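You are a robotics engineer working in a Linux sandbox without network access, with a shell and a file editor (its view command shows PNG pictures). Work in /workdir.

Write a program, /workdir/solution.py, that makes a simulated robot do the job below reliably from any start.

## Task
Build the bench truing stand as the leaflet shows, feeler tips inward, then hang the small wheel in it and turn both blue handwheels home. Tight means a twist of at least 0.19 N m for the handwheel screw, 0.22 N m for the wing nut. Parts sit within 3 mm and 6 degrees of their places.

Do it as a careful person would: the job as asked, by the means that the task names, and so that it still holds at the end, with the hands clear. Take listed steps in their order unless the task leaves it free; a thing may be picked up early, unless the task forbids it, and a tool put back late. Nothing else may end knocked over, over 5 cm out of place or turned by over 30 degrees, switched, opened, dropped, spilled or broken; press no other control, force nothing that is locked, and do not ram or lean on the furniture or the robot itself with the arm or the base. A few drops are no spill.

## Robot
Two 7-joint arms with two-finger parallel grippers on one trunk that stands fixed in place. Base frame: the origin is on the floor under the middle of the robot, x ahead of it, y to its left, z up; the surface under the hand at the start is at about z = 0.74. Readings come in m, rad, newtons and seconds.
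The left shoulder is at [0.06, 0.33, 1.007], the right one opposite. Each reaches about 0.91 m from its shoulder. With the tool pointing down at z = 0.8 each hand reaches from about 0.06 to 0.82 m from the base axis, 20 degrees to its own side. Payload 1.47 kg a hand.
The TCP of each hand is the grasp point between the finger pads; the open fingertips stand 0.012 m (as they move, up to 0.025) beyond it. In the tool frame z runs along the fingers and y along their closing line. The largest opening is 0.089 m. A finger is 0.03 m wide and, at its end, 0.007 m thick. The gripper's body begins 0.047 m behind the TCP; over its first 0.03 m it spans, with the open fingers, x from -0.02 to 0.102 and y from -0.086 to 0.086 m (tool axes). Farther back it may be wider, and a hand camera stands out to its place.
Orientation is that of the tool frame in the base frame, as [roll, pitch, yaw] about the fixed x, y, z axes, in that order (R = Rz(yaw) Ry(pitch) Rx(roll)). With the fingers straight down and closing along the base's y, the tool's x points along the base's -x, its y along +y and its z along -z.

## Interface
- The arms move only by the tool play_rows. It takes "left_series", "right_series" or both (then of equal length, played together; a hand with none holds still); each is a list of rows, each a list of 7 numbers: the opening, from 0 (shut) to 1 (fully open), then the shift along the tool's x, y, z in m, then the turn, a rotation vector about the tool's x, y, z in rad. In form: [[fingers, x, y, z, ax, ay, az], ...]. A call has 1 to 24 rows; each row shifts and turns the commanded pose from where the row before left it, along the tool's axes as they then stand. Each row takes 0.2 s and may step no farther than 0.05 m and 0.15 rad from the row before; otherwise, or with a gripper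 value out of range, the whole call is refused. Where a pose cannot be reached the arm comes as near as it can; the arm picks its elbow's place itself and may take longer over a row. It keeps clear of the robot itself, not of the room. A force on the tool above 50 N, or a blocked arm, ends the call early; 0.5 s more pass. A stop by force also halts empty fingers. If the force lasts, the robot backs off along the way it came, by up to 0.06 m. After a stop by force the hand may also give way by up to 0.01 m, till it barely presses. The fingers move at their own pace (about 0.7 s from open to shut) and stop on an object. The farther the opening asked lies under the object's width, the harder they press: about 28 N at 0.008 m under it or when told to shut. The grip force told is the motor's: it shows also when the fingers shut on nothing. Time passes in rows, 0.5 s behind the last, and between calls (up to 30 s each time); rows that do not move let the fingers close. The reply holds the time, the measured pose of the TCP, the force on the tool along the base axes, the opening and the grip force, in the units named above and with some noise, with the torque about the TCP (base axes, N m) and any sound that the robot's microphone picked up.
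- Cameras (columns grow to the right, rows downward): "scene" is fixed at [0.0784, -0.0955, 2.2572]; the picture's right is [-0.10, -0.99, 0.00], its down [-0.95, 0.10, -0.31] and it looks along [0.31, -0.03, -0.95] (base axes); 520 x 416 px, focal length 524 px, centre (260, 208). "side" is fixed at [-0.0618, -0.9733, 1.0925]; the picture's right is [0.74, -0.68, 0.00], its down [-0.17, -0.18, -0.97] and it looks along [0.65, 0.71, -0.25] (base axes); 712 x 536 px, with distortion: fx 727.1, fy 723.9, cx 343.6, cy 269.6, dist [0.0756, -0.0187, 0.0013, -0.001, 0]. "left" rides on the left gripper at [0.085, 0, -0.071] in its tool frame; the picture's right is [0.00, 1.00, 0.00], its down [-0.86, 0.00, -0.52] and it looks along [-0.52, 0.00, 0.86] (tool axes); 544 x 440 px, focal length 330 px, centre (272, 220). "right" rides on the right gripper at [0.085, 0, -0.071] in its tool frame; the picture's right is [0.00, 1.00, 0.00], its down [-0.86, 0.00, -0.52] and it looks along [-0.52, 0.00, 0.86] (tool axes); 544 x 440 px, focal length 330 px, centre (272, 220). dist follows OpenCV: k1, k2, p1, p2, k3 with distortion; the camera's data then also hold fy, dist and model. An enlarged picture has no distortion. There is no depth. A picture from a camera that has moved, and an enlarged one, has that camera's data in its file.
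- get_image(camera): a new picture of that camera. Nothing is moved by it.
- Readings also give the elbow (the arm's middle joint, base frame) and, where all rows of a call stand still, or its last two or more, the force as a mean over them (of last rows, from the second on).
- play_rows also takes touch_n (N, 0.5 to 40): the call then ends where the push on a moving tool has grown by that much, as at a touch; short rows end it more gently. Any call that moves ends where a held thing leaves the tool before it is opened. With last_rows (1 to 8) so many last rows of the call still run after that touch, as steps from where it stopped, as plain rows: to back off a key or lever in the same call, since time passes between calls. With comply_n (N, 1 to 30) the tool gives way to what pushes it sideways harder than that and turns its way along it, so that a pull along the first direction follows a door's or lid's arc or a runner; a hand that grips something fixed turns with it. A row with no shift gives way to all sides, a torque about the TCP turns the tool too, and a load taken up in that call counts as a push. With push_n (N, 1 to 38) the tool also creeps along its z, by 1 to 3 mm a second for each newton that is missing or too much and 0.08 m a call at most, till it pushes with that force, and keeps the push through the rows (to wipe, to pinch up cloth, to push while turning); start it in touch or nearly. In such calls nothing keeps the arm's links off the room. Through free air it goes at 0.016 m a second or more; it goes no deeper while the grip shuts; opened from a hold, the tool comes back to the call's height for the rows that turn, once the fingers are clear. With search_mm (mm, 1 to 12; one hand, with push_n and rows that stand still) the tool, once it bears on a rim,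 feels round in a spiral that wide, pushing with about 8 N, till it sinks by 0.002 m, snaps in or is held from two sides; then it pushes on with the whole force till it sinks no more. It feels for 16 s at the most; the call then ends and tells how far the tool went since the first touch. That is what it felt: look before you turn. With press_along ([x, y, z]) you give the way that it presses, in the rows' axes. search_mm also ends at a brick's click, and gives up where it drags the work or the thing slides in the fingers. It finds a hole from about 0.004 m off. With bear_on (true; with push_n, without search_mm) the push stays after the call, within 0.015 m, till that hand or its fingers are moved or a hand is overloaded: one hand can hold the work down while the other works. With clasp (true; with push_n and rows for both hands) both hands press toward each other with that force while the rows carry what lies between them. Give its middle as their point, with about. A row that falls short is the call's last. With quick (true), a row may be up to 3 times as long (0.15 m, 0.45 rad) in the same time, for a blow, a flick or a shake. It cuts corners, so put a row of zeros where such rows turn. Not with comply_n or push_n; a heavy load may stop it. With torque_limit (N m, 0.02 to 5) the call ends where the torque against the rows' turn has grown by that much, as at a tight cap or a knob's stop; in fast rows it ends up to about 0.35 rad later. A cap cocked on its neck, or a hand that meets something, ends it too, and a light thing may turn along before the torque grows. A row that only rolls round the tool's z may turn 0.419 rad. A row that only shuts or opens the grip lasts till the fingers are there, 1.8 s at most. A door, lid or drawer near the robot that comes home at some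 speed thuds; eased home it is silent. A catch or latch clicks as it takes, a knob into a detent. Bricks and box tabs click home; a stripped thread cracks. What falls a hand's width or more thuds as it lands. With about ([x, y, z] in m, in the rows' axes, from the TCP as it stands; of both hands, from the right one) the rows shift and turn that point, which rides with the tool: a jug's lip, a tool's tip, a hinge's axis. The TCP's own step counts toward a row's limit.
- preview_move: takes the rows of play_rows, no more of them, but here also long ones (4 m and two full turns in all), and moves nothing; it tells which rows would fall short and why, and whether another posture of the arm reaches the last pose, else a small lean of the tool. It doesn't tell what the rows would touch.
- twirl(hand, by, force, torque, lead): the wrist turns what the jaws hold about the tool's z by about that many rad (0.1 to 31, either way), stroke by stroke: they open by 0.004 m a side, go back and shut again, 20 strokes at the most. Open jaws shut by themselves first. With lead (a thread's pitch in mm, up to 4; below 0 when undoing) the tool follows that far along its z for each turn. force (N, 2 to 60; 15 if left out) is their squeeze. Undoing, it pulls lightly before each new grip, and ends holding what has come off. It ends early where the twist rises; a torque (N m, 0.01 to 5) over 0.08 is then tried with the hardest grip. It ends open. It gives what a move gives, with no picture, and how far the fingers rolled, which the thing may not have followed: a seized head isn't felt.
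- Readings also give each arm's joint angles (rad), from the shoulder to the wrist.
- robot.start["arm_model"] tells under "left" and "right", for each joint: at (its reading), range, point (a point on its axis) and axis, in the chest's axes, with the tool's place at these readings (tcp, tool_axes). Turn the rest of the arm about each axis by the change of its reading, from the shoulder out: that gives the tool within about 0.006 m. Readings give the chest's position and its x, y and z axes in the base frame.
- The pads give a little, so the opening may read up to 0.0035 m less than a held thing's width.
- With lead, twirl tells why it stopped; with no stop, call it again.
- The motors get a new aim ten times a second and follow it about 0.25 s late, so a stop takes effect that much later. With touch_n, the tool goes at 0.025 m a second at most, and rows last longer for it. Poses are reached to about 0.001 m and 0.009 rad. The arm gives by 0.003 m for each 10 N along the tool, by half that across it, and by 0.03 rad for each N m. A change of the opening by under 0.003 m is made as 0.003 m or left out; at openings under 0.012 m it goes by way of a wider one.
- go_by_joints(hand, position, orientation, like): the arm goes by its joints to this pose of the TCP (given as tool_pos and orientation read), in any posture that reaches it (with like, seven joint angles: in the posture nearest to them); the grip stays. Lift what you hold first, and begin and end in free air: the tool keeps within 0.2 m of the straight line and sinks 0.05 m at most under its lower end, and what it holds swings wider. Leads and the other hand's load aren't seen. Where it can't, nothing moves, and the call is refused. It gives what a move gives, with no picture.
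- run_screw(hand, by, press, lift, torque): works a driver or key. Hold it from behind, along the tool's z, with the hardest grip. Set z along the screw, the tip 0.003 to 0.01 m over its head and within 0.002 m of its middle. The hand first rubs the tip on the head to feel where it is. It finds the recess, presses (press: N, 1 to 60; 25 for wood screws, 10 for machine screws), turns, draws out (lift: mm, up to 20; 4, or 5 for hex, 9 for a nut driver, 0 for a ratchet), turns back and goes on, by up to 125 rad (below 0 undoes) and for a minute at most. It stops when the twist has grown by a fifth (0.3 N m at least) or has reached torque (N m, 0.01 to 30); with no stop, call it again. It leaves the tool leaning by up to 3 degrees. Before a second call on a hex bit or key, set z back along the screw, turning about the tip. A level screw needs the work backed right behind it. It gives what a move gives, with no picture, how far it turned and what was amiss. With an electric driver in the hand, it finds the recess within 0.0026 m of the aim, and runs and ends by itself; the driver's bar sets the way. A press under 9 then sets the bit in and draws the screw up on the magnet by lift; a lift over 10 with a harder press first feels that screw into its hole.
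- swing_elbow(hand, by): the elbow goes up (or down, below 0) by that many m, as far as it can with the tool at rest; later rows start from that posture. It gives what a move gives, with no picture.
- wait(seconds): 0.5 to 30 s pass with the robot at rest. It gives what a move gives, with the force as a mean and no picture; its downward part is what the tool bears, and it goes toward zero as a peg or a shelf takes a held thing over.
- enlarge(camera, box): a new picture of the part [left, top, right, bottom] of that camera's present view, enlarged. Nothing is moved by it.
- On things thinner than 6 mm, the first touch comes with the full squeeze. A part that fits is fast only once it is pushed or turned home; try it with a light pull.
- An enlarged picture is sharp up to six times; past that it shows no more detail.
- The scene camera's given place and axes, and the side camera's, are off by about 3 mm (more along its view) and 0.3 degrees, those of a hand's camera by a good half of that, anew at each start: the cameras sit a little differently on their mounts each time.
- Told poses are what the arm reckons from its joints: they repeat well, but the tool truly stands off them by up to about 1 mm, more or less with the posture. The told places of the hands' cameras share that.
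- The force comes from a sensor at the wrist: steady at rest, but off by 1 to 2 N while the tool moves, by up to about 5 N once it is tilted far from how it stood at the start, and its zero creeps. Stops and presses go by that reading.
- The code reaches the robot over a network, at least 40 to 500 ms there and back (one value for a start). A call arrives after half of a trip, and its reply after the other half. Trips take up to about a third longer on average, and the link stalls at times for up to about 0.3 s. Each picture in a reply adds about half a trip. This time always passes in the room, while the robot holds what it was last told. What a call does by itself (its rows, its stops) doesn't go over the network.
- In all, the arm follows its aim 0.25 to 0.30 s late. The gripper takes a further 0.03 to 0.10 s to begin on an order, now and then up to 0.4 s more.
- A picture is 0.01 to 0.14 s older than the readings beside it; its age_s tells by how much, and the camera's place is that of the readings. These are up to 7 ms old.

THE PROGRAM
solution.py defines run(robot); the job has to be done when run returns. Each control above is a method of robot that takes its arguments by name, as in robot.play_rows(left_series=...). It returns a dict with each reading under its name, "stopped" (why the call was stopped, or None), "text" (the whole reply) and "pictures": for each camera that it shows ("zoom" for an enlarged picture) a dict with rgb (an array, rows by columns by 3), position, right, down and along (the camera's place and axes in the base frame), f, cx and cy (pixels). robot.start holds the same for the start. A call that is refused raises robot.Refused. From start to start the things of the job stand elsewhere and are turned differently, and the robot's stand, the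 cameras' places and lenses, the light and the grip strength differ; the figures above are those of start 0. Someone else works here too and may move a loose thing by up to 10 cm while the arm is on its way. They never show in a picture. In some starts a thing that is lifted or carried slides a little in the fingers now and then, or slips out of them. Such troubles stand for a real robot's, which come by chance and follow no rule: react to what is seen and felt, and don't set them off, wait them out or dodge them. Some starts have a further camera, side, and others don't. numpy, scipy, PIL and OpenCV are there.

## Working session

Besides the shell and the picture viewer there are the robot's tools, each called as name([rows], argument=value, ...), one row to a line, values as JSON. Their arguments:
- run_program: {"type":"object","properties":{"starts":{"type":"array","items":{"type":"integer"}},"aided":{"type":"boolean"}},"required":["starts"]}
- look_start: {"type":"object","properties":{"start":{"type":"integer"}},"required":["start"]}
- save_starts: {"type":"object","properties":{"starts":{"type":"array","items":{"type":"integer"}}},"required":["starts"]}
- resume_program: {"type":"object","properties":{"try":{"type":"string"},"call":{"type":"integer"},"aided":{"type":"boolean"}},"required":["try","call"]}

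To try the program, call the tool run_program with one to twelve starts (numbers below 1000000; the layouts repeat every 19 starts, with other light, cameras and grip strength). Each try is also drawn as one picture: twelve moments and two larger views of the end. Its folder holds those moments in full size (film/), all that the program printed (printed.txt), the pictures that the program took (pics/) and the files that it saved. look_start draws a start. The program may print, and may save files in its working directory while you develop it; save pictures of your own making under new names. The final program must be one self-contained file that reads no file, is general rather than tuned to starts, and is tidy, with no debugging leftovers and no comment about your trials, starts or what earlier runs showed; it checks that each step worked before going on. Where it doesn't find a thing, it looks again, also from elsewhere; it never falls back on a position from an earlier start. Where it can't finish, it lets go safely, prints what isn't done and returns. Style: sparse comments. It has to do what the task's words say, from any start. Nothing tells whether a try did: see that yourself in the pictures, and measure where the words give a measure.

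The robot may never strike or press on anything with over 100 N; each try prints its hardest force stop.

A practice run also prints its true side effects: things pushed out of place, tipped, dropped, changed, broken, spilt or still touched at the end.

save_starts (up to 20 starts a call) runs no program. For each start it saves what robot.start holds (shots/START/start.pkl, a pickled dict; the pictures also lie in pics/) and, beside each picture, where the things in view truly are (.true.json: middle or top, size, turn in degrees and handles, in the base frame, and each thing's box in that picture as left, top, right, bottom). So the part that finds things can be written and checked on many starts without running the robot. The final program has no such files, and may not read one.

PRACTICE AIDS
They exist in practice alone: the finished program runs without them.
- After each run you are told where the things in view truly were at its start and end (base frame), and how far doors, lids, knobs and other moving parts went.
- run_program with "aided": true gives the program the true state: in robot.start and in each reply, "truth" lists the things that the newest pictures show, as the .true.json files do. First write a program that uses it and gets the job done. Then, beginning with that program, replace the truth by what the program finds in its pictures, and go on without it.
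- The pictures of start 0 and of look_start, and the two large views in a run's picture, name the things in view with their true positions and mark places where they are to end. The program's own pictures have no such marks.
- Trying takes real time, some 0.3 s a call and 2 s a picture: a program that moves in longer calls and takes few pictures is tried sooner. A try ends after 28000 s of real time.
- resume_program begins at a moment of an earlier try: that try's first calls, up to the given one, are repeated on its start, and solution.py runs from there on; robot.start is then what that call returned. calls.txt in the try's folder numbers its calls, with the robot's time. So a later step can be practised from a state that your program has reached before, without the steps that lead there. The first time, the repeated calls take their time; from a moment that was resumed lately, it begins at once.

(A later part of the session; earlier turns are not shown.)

```bash
cd /workdir; cat src/a_head.py src/b_shape.py src/c_hand.py src/c_parts.py
```

```text
"""Builds the bench truing stand, hangs the wheel in it and turns the handwheels home.

Lengths are in mm and poses are 4x4 matrices in the base frame; only the robot's own calls use metres.
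"""
import itertools
from collections import Counter, namedtuple
from contextlib import suppress

import cv2
import numpy as np
from scipy import fft
from scipy.spatial.transform import Rotation

TABLE = 740.0
X, Y, Z = np.eye(3)
PI = np.pi
rad = np.radians


class Trouble(Exception):
    """A step did not work."""


class Slipped(Trouble):
    """A held thing has left the fingers."""


# ---------------------------------------------------------------- poses

def unit(v):
    v = np.asarray(v, float)
    return v / max(np.linalg.norm(v), 1e-9)


def norm(v):
    return float(np.linalg.norm(v))


def pose(p=(0, 0, 0), R=None):
    T = np.eye(4)
    T[:3, 3] = p
    if R is not None:
        T[:3, :3] = R
    return T


def shift(x=0.0, y=0.0, z=0.0):
    return pose((x, y, z))


def turn(axis, angle=1.0):
    return pose(R=Rotation.from_rotvec(np.asarray(axis, float) * angle).as_matrix())


def level(x, y, z, yaw):
    return shift(x, y, z) @ turn(Z, yaw)


def frame(p, z, x):
    z = unit(z)
    x = unit(np.asarray(x) - z * np.dot(x, z))
    return pose(p, np.column_stack([x, np.cross(z, x), z]))


def inv(T):
    return pose(-T[:3, :3].T @ T[:3, 3], T[:3, :3].T)


def apply(T, P):
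    return np.asarray(P, float) @ T[:3, :3].T + T[:3, 3]


def rotvec(R):
    return Rotation.from_matrix(R[:3, :3]).as_rotvec()


def yaw_of(v):
    return float(np.arctan2(v[1], v[0]))


def heading(yaw):
    return np.array([np.cos(yaw), np.sin(yaw), 0.0])


def wrap(a, period=2 * PI):
    return (a + period / 2) % period - period / 2


def angle(a, b):
    return float(np.arccos(np.clip(np.dot(unit(a), unit(b)), -1, 1)))


def moved(T, d):
    return pose(T[:3, 3] + d, T[:3, :3])


def turned(T, rv, point):
    return pose(point) @ turn(rv) @ pose(-np.asarray(point)) @ T


def apart(A, B):
    return norm(A[:3, 3] - B[:3, 3]), norm(rotvec(A[:3, :3].T @ B[:3, :3]))


# ---------------------------------------------------------------- shapes

ALONG_X = frame((0, 0, 0), X, Y)
ALONG_Y = frame((0, 0, 0), -Y, X)


class Piece:
    """A convex solid and its edges: rows of start, end, the two faces' normals, and 'only as outline'."""

    def __init__(self, corners, planes, edges, colour, hull=None):
        self.corners, self.planes, self.edges, self.colour, self.hull = corners, planes, edges, colour, hull


def block(x0, x1, y0, y1, z0, z1):
    """A box, as the matrix that maps the cube from -1 to 1 onto it."""
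    return pose(((x0 + x1) / 2, (y0 + y1) / 2, (z0 + z1) / 2), np.diag([x1 - x0, y1 - y0, z1 - z0]) / 2)


def bottom(boxes):
    return np.min(boxes[:, 2, 3] - np.abs(boxes[:, 2, :3]).sum(1))


def room(moving, fixed, cap=40.0):
    """For each of the moving boxes about the least distance from the fixed ones; below 0 where they overlap."""
    A, B = (np.ascontiguousarray(M.reshape(-1, 4, 4)[:, :3].transpose(1, 2, 0), np.float32) for M in (moving, fixed))
    least, near = np.full(A.shape[2], cap, np.float32), True
    for a, b in zip(A, B):
        near = near & (np.abs(a[3, :, None] - b[3]) - np.abs(b[:3]).sum(0) < cap + np.abs(a[:3]).sum(0)[:, None])
    i, j = np.nonzero(near)
    A, B = A[..., i], B[..., j]
    a, b = np.linalg.norm(A[:, :3], axis=0), np.linalg.norm(B[:, :3], axis=0)
    R = np.einsum('kin,kjn->ijn', A[:, :3] / a, B[:, :3] / b)
    t, S = np.einsum('kin,kn->in', A[:, :3] / a, B[:, 3] - A[:, 3]), np.abs(R)
    faces = np.maximum(np.abs(t) - a - (S * b).sum(1), np.abs((R * t[:, None]).sum(0)) - b - (S * a[:, None]).sum(0))
    p, q, a, t = [1, 2, 0], [2, 0, 1], a[:, None], t[:, None]
    edges = np.abs(t[q] * R[p] - t[p] * R[q]) - a[p] * S[q] - a[q] * S[p] - b[p] * S[:, q] - b[q] * S[:, p]
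    edges = np.where(S < 0.999, edges / np.sqrt(np.maximum(1 - S * S, 1e-3)), -1e3)
    np.minimum.at(least, i, np.maximum(faces.max(0), edges.max((0, 1))))
    return least.reshape(moving.shape[:-2])


def prism(outline, z0, z1, colour, T=None, taper=1.0, upper=None, smooth=False, drawn=True):
    T = np.eye(4) if T is None else T
    outline = np.asarray(outline, float)
    n, middle, after = len(outline), outline.mean(0), np.roll(outline, -1, 0)
    upper = middle + (outline - middle) * taper if upper is None else np.asarray(upper, float)
    if np.sum(outline[:, 0] * after[:, 1] - outline[:, 1] * after[:, 0]) < 0:
        outline, upper = outline[::-1], upper[::-1]
    low, top = apply(T, np.c_[outline, np.full(n, z0)]), apply(T, np.c_[upper, np.full(n, z1)])
    low2, top2 = np.roll(low, -1, 0), np.roll(top, -1, 0)
    sides = np.cross(low2 - low, top - low)
    sides /= np.linalg.norm(sides, axis=1)[:, None]
    up = np.tile(T[:3, 2], (n, 1))
    normals, on = np.vstack([sides, -up[0], up[0]]), np.vstack([low, low[0], top[0]])
    edges = np.vstack([np.c_[low, low2, sides, -up, np.zeros(n)], np.c_[top, top2, sides, up, np.zeros(n)],
                       np.c_[low, top, sides, np.roll(sides, 1, 0), np.full(n, smooth)]])
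    (x0, y0), (x1, y1) = outline.min(0), outline.max(0)
    return Piece(np.vstack([low, top]), np.c_[normals, np.sum(normals * on, 1)], edges[:3 * n * drawn], colour,
                 T @ block(x0, x1, y0, y1, z0, z1))


def oblong(x0, x1, y0, y1):
    return [(x0, y0), (x1, y0), (x1, y1), (x0, y1)]


def box(x0, x1, y0, y1, z0, z1, colour, **more):
    return prism(oblong(x0, x1, y0, y1), z0, z1, colour, **more)


def circle(r, n, x=0.0, y=0.0, phase=0.0):
    a = phase + np.arange(n) * 2 * PI / n
    return np.c_[x + r * np.cos(a), y + r * np.sin(a)]


def rod(r, z0, z1, colour, x=0.0, y=0.0, n=20, **more):
    return prism(circle(r * (1 + 3.3 / n ** 2), n, x, y), z0, z1, colour, smooth=True, **more)


def mark(outline, z, colour, T=None, facing=1):
    """The rim of a hole in a flat face."""
    T = np.eye(4) if T is None else T
    a = apply(T, np.c_[outline, np.full(len(outline), z)])
    up = np.tile(facing * T[:3, 2], (len(a), 1))
    return Piece(a[:0], None, np.c_[a, np.roll(a, -1, 0), up, up, np.zeros(len(a))], colour)


def hoop(r0, r1, half, colour, n=36):
    pieces, a = [], np.arange(n + 1) * 2 * PI / n
    grow = 1 + 3.3 / n ** 2
    for i in range(n):
        u, v = np.array([np.cos(a[i:i + 2]), np.sin(a[i:i + 2])]).T * grow
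        piece = prism([r0 * u, r1 * u, r1 * v, r0 * v], -half, half, colour)
        piece.edges = piece.edges[[1, 3, 5, 7]]
        pieces.append(piece)
    return pieces


class Shape:
    """A thing made of convex pieces, with points along its edges."""

    def __init__(self, pieces, step=4.0):
        self.solids = [p for p in pieces if p.planes is not None]
        self.planes = np.vstack([p.planes for p in self.solids])
        self.starts = np.cumsum([0] + [len(p.planes) for p in self.solids[:-1]])
        self.corners = np.vstack([p.corners for p in self.solids])
        self.middle = (self.corners.min(0) + self.corners.max(0)) / 2
        self.radius = np.linalg.norm(self.corners - self.middle, axis=1).max()
        self.colour = pieces[0].colour
        main = np.vstack([p.corners for p in self.solids if p.colour == self.colour])
        self.core = (main.min(0) + main.max(0)) / 2
        edges = np.vstack([p.edges for p in pieces])
        colours = np.concatenate([[p.colour] * len(p.edges) for p in pieces])
        length = np.linalg.norm(edges[:, 3:6] - edges[:, :3], axis=1)
        count = np.maximum(1, np.round(length / step)).astype(int)
        self.index = np.repeat(np.arange(len(edges)), count)
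        self.share = np.concatenate([(np.arange(k) + 0.5) / k for k in count])
        e = edges[self.index]
        P, n1, n2 = e[:, :3] + self.share[:, None] * (e[:, 3:6] - e[:, :3]), e[:, 6:9], e[:, 9:12]
        sharp = np.sum(n1 * n2, 1) < 0.5
        beyond = self.depth(P + 0.4 * (n1 + n2)) < 0
        seam = (self.depth(P + 0.4 * n1 - 0.15 * n2) < 0) | (self.depth(P + 0.4 * n2 - 0.15 * n1) < 0)
        keep = ~(sharp & seam & ~beyond) & (self.depth(P) > -0.3)
        self.index, self.share, e = self.index[keep], self.share[keep], e[keep]
        self.points, self.n1, self.n2, self.smooth = P[keep], n1[keep], n2[keep], e[:, 12] > 0
        self.tangents = (e[:, 3:6] - e[:, :3]) / length[self.index, None]
        self.weights = np.minimum(1.0, (length / count)[self.index] / step)
        self.colours = colours[self.index]

    def depth(self, P):
        """About the distance of each point from the surface; below 0 inside."""
        d = P @ self.planes[:, :3].T - self.planes[:, 3]
        return np.maximum.reduceat(d, self.starts, axis=1).min(1)

    def hides(self, eye, P):
        ray = P - eye
        t = np.clip(ray @ (self.middle - eye) / np.sum(ray * ray, 1), 0, 1)
        near = np.linalg.norm(eye + t[:, None] * ray - self.middle, axis=1) < self.radius
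        hidden = np.zeros(len(P), bool)
        if near.any():
            rate = (ray[near] @ self.planes[:, :3].T).astype(np.float32)
            t = (self.planes[:, 3] - self.planes[:, :3] @ eye).astype(np.float32) / np.where(rate == 0, 1e-9, rate)
            enter = np.maximum.reduceat(np.where(rate < 0, t, 0), self.starts, axis=1)
            leave = np.minimum.reduceat(np.where(rate >= 0, t, 1), self.starts, axis=1)
            hidden[near] = (enter < leave).any(1)
        return hidden

# ---------------------------------------------------------------- the hand

WIDEST = 88.8
MOUNT = frame((85, 0, -71), (-0.518, 0, 0.8553), Y)
FINGER = Shape([box(-14.6, 14.6, 0, 2.24, -46, -3.5, 'black'),
                box(-14.6, 14.6, 0, 2.24, -3.5, -1.6, 'black', upper=oblong(-12.7, 12.7, 0, 2.24)),
                box(-15.26, 15.26, 2.24, 8.47, -47, -2.3, 'black', upper=oblong(-15.26, 15.26, 2.24, 6.88)),
                box(-15.26, 15.26, 2.24, 6.88, -2.3, 0, 'black', upper=oblong(-13, 13, 2.24, 6.88)),
                box(-7.1, 7.1, 2.24, 14.15, -47, -11.4, 'black'),
                box(-17, 17, -1, 30, -80, -46, 'black', drawn=False)], 2.0)
FINGER_ROOM = Shape([box(-17, 17, -1, 9.5, -50, 1, 'black'), box(-9, 9, 0, 16, -50, -9, 'black'),
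                     box(-18, 18, -1, 50, -85, -46, 'black')], 50)


def tip(gap):
    """How far the fingertips stand beyond the TCP."""
    return np.sqrt(55 ** 2 - (gap / 2 - 8.935) ** 2) - 30.04


def fingers(gap, shape=FINGER):
    return [(shape, turn(Z, a) @ shift(0, gap / 2, tip(gap))) for a in (0, PI)]


def hand_hull(gap):
    """Boxes round the hand; the first four are the fingers, the others carry a margin."""
    t, a, knuckle = tip(gap), gap / 2, 54 + 0.45 * gap - 0.0009 * gap ** 2
    pair = [block(-15.3, 15.3, a, a + 7.5, t - 47, t), block(-7, 7, a, a + 14, t - 47, t - 11)]
    return np.array([*pair, *(turn(Z, PI) @ pair),
                     block(-16, 16, -a - 25, a + 25, -60, t - 47), block(-12, 12, -knuckle, knuckle, -90, t - 55),
                     block(-27, 27, -52, 52, -120, -45), block(-38, 38, -48, 48, -180, -100),
                     block(-57, 0, -18, 18, -118, -78), block(-41, 41, -41, 41, -292, -180),
                     MOUNT @ block(-15, 15, -15, 15, -27, 3), block(30, 88, -8, 8, -127, -84)])
# ---------------------------------------------------------------- the parts

class Kind:
    """A sort of thing: its shape, how it can lie, which turns leave it alike, and how it can be held."""

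    def __init__(self, name, pieces, step, ups=(Z,), stored=None, parks=(), twins=(np.eye(4),), grips=(), centre=None,
                 hull=None, lift=30.0, sway=0.0, hangs=False, thread=None, phases=(np.eye(4),)):
        self.name, self.shape, self.twins = name, Shape(pieces, step), np.array(twins)
        self.stored, self.lift, self.sway, self.round = stored, lift, sway, len(twins) > 2
        self.turns, self.thread, self.phases = self.twins[:2] if hangs else self.twins, thread, phases
        self.hull = np.array([p.hull for p in self.shape.solids] if hull is None else hull)
        self.centre = self.shape.middle if centre is None else np.array(centre, float)
        self.rests, self.parks = [self.resting(up) for up in ups], [self.resting(up) for up in parks]
        if stored:
            self.rests.insert(0, moved(self.resting(stored[0]), stored[1] * Z))
        self.grips = [g for g in grips if room(g.pose @ hand_hull(g.width + g.slack), self.hull).min() > 0 or self.round]

    def nearest(self, T, U):
        """That twin of the pose T which is turned most like U."""
        twins = T @ self.twins
        T = twins[np.argmax(np.sum(twins[:, :3, :3] * U[:3, :3], (1, 2)))]
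        return frame(T[:3, 3], T[:3, 2], U[:3, 0]) if self.round else T

    def plain(self, T):
        """The pose, without the roll of a thing that lies on its side and is free to roll."""
        if self.round and abs(T[2, 2]) < 0.97:
            return frame(T[:3, 3], T[:3, 2], Z)
        return frame(T[:3, 3], T[:3, 2], T[:3, 0] * (1, 1, 0)) if self.sway and abs(T[2, 1]) > 0.7 else T

    def alike(self, T, U, off, twist):
        core = pose(self.shape.core)
        return np.all(np.less(apart(self.nearest(T, U) @ core, U @ core), (off, twist)))

    def resting(self, up):
        """Its pose on the plane z = 0, with that direction of its own upward."""
        T = inv(frame(self.shape.core, up, X if abs(unit(up)[0]) < 0.7 else Z))
        return moved(T, -apply(T, self.shape.corners)[:, 2].min() * Z)


class Grip:
    """The tool's pose in the frame of a thing. Only one that `mounts` it suits its place on the stand."""

    def __init__(self, at, width, depth, cost, mounts, slack):
        self.pose, self.width, self.depth, self.cost, self.mounts, self.slack = at, width, depth, cost, mounts, slack


# The twist to aim for, the strokes in steps of ten degrees, and how far the open hand draws back between strokes.
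Thread = namedtuple('Thread', 'lead travel twist strokes clear')


def grips(point, closing, down, width, depth, pitches=(0,), leans=(0,), cost=0.0, mounts=True, slack=14.0, edge=None):
    """Grips whose fingertips reach `depth` past the point.

    With `edge`, the point lies that far off the pads' middle, and it is their lowest corner that reaches so deep.
    """
    out = []
    for pitch, lean, y in itertools.product(rad(pitches), rad(leans), (closing, -closing)):
        z = apply(turn(closing, pitch), down)
        at = frame(point, z, np.cross(y, z)) @ turn(X, lean)
        aside, reach = 0.0, depth
        if edge is not None:
            aside = -edge * (np.sign(np.dot(at[:3, 0], down)) if pitch else np.dot(y, closing))
            reach = (depth - (15.3 - edge) * abs(np.sin(pitch))) / np.cos(pitch)
        out.append(Grip(at @ shift(aside, 0, reach - tip(width)), width, depth, cost + 4 * abs(lean), mounts, slack))
    return out


def tilted(a, b, degrees):
    return a * np.cos(rad(degrees)) + b * np.sin(rad(degrees))


def spins(n):
    return [turn(Z, 2 * PI * k / n) for k in range(n)]


STUDS = ((-150, 60), (150, 60), (0, -80))
POSTS = [(x, y, 46) for x, y in STUDS] + [(x, y, 37) for x, y in ((-105, 60), (105, 60), (0, -40))]
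PLATE, FOOT = 26.0, 32.0

BASE = Kind('base', [
    box(-180, 180, 30, 90, 20, 25.3, 'green'), box(-25, 25, -100, 30, 20, 25.3, 'green'),
    box(-50, 50, -15, 15, 20, 25.3, 'green'), box(-189.5, 189.5, -109.5, 109.5, 0, 20, 'wood'),
    *(rod(2.8, 25.3, top, 'steel', x, y, 6, drawn=False) for x, y, top in POSTS)], 8)
POST_SHAPES = [(Shape([rod(4, 25.3, top - 2, 'steel', n=16), rod(4, top - 2, top, 'steel', n=16, taper=0.75)], 1.0),
                shift(x, y)) for x, y, top in POSTS]

LEAN = shift(0, 0, 1) @ turn(Y, rad(31))
LEAFLET = Kind('leaflet', [box(0, 2, -210, 210, 0, 308, 'paper', T=LEAN)], 15,
               hull=[LEAN @ block(-3, 5, -212, 212, 0, 311), LEAN @ block(0, 90, -140, 140, 0, 311),
                     block(60, 190, -140, 140, 0, 100), block(0, 190, -212, 212, 0, 4)])

CUPS, PEGS = [(-82.5, y) for y in (-28, 28)], [(x, y) for x in (-25, 30, 85) for y in (-28, 28)]
TRAY = Kind('tray', [
    box(-110, 110, -57.5, 57.5, 0, 10, 'wood'), *(rod(11, 10, 28, 'wood', x, y, 8, drawn=False) for x, y in CUPS),
    *(rod(3.5, 10, 21, 'wood', x, y, 6, drawn=False) for x, y in PEGS)], 8)

CRADLE = Kind('cradle', [box(-30, 62, -30, 30, 0, 4, 'wood'), box(10, 57, -21, 21, 4, 36, 'wood')], 8)

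CHOCK = Kind('chock', [box(-51, 51, -76, 76, 0, 10, 'wood'), box(-27, 27, -70, 70, 10, 43, 'wood')], 8)

UPRIGHT = Kind('upright', [
    box(-88, 22, -20, 20, 0, 5.7, 'green'), box(-73.6, -68.5, -12.9, 12.9, 5.7, 137.5, 'green'),
    prism(circle(14.4, 6, 0, 150), -80, -62.4, 'green', ALONG_X), box(-103, -97.2, -17.8, 17.8, 118, 145.4, 'green'),
    box(-102.9, -73.6, -12.7, 12.7, 112, 118, 'green'),
    *(box(-103, -97.2, s * 4.6, s * 17.8, 145.4, 151.8, 'green') for s in (1, -1)),
    *(box(-103, -97.2, s * 4.6, s * 17.8, 151.8, 165.7, 'green', upper=oblong(-99.3, -97.1, s * 14, s * 18))
      for s in (1, -1)),
    *(mark(circle(4.55, 12, x), 5.7, 'green') for x in (0, -45)),
    mark(circle(7.1, 16, 0, 150), -62.4, 'green', ALONG_X)], 4,
    ups=(Z, Y, -Y, tilted(X, Z, 7), tilted(-X, -Z, 27)), parks=(Z,), centre=(-62, 0, 75),
    grips=grips((-82.7, 0, 145), X, -Z, 40.6, 17, (0, -15, 15, -30, 30, -45, 45, -60, 60))
    + grips((-71, 0, 85), Y, -Z, 25.8, 10, (-110, -90, -70, -55, 55, 70, 90, 110), cost=1, mounts=False))

BAR = Kind('gauge bar', [
    box(-13.9, 13.9, -16, 68, 0, 5.2, 'black'), box(-45.9, 45.9, 68, 91.6, 0, 5.2, 'black'),
    *(box(x - 9.6, x + 9.6, 70.4, 89.6, 5.2, 21.3, 'black') for x in (-35, 35)),
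    *(mark(circle(7.6, 4, x, 80, PI / 4), 21.3, 'black') for x in (-35, 35)),
    *(mark(circle(4.65, 12, 0, y), 5.2, 'black') for y in (0, 40))], 3,
    ups=(Z, tilted(-Z, Y, 10)), parks=(Z,), centre=(0, 58, 5),
    grips=grips((0, 22, 5), X, -Z, 28, 4.2) + grips((0, 50, 5), X, -Z, 28, 4.2, cost=2)
    + sum((grips((x, 80, 17), X, -Z, 20, 4, (0, -15, 15, -25, 25), cost=4) for x in (-35, 35)), []))

WASHER = Kind('washer', [rod(11.75, 0.6, 1.8, 'steel', n=28), rod(11, 0, 0.6, 'steel', n=8, drawn=False),
                         mark(circle(4.8, 16), 1.8, 'steel')], 2,
              stored=(Z, 18), twins=spins(24), hull=[block(-12, 12, -12, 12, 0, 2)],
              grips=grips((0, 0, 1), Y, -Z, 24, 4, slack=12)
              + grips((0, 0, 1), Y, -Z, 24, 5.5, (10, 20), cost=0.5, slack=12, edge=7)
              + grips((0, 0, 1), Y, -Z, 24, 0.4, cost=4, slack=8))

WING = np.array([(7, 2.5), (12, 4.2), (19.8, 14.1), (18.9, 20.7), (13.1, 21.65), (6.1, 11)])
NUT = Kind('wing nut', [
    rod(7.8, 0, 11, 'brass'), mark(circle(4.7, 12), 0, 'brass', facing=-1), mark(circle(4.7, 12), 11, 'brass'),
    *(prism(WING * (s, 1), -1.57, 1.57, 'brass', ALONG_Y) for s in (1, -1))], 1.5,
    ups=(Y, tilted(Y, X, 15), tilted(Y, -X, 15), Z, tilted(Y, -Z, 32), -Z), parks=(Z, Y),
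    hull=[block(-7.8, 7.8, -7.8, 7.8, 0, 11), *(spins(2) @ turn(Y, rad(38)) @ block(-3, 7, -1.6, 1.6, 6.3, 28))],
    twins=spins(2), centre=(0, 0, 8), sway=0.42, thread=Thread(1.25, 10.8, 0.33, (18,), 11),
    grips=grips((0, 0, 17), Y, -Z, 3.1, 3.5, slack=11)
    + grips((0, 0, 21), X, -Y, 39.6, 6.9, mounts=False, slack=11)
    + grips((0, 0, 21), X, -Y, 39.4, 6.9, leans=(-5, 5, -10, 10, -15, 15), cost=0.5, mounts=False, slack=11)
    + grips((0, 0, 17.4), X, -Y, 39.6, 6.9, (0, -10, 10, -20, 20, -30, 30), cost=1, mounts=False, slack=8, edge=9)
    + grips((0, 0, 10.8), Z, -Y, 21.6, 6.9, leans=(0, -7, 7, -15, 15), cost=1, mounts=False, slack=9)
    + grips((0, 0, 5.5), Z, -Y, 11, -3, leans=(0, -10, 10), cost=5, mounts=False, slack=8)
    + sum((grips((s * 3.9, 0, 11.9), tilted(s * X, Z, 38), -Y, 34.4, 6.9, (0, -10, 10, -20, 20, -30, 30), cost=2,
                 mounts=False, slack=9, edge=6) for s in (1, -1)), []))

FEELER = Kind('feeler', [
    box(-4.8, 4.8, -4.8, 4.8, 0, 69.6, 'red'), rod(3, 4.8, 14, 'steel', 0, 61, 10, T=ALONG_X),
    rod(3, 14, 18.5, 'steel', 0, 61, 10, T=ALONG_X, taper=0.3)], 2.5,
    ups=(Z, Y, -Y, X, tilted(-X, Z, 12)), parks=(Z,), centre=(0, 0, 35), lift=35.0,
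    grips=[g for g in grips((0, 0, 60), Y, -Z, 10, 10, (0, -15, 15, -30, 30, -45, 45))
           if angle((g.pose @ MOUNT)[:3, 3] - 60 * Z, Z) > 0.4]
    + grips((0, 0, 40), X, -Z, 10, 4, (-90, 90), cost=1, mounts=False))

LOBES = circle(1, 42) * (26.4 + 1.58 * np.cos(np.arange(42) * PI / 3))[:, None]
SCREW = Kind('handwheel', [
    prism(LOBES, -7, 7, 'blue', smooth=True), rod(8.9, 7, 9.2, 'blue', n=12), rod(6.6, 9.2, 47.5, 'any', n=16),
    rod(6.33, 47.5, 62, 'any', n=16), mark(circle(20, 24), -7, 'blue', facing=-1)], 3,
    ups=(tilted(X, -Z, 20), Z), stored=(X, 5.7), twins=spins(14), centre=(0, 0, 18),
    thread=Thread(1.75, 5.2, 0.3, (30, 26, 22, 18, 13, 9), 0), phases=spins(49)[:7],
    grips=grips((0, 0, 0), Y, Z, 54, 8, (0, -25, 25, -35, 35, -50, 50, -70, 70, -90, 90)))

WHEEL = Kind('wheel', [
    *hoop(101.8, 107, 12.7, 'black'), *hoop(98.7, 102.5, 7.8, 'black'), rod(11, -26, 26, 'any', n=12),
    *(rod(14.5, z, z + 8.6, 'any', n=12) for z in (26, -34.6)), rod(7.5, -45.3, 45.3, 'any', n=8),
    rod(3.8, -57.7, 57.7, 'any', n=8)], 8,
    ups=(tilted(Z, X, 24),), stored=(X, 10.5), twins=[a @ b for a in spins(18) for b in (np.eye(4), turn(X, PI))],
    hull=[*(T @ block(-104, 104, -28, 28, -13, 13) for T in spins(12)[:6]), block(-21, 21, -21, 21, -35, 35),
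          block(-8, 8, -8, 8, -58, 58)], lift=50.0, hangs=True,
    grips=grips((102, 0, 0), Z, -X, 25.4, 13, (0, -20, 20, -40, 40)))

KIT = {BASE: 1, LEAFLET: 1, TRAY: 1, UPRIGHT: 2, BAR: 1, WASHER: 3, NUT: 3, FEELER: 2, WHEEL: 1, SCREW: 2}
HOLDERS = {SCREW: CRADLE, WHEEL: CHOCK}


class Site:
    """A place on the base. The thing goes in against `axis` and first meets its mate `entry` before its seat.

    It is pushed up to `beyond` past the seat, and falls by `drop` when it is let go. The camera watches `span` round
    the thing's point `focus`; once mounted, the share `seen` of its outline has to show within `play` of the seat.
    """

    def __init__(self, kind, seat, entry, focus, span, axis=Z, beyond=3.5, drop=0.0, seen=0.3, play=4.0):
        self.kind, self.seat, self.entry, self.focus, self.span, self.axis = kind, seat, entry, focus, span, axis
        self.beyond, self.drop, self.seen, self.play = beyond, drop, seen, play
        self.thing, self.done = None, False


def sites():
    """In the leaflet's order."""
    sides = level(-150, 60, PLATE, PI), level(150, 60, PLATE, 0)
    return [*(Site(UPRIGHT, T, 20, (-25, 0, -10), 65, seen=0.12) for T in sides),
            Site(BAR, shift(0, -80, PLATE), 20, (0, 30, -10), 70),
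            *(Site(WASHER, shift(x, y, FOOT + 5), 9, (0, 0, -10), 40, beyond=1.5, drop=5, seen=0.4, play=2.5)
              for x, y in STUDS),
            *(Site(NUT, shift(x, y, 44.5), 0, (0, 0, -5), 40, drop=3, play=7) for x, y in STUDS),
            *(Site(FEELER, level(x, 0, FOOT, yaw), 16, (0, 0, 15), 55) for x, yaw in ((-35, 0), (35, PI))),
            Site(WHEEL, frame((0, 60, PLATE + 150), X, Z), 22, (0, 0, 0), 95),
            *(Site(SCREW, T @ frame((-28.3, 0, 150), -X, Z), 28, (0, 0, 50), 55, T[:3, 0], 1.5, play=7) for T in sides)]
```

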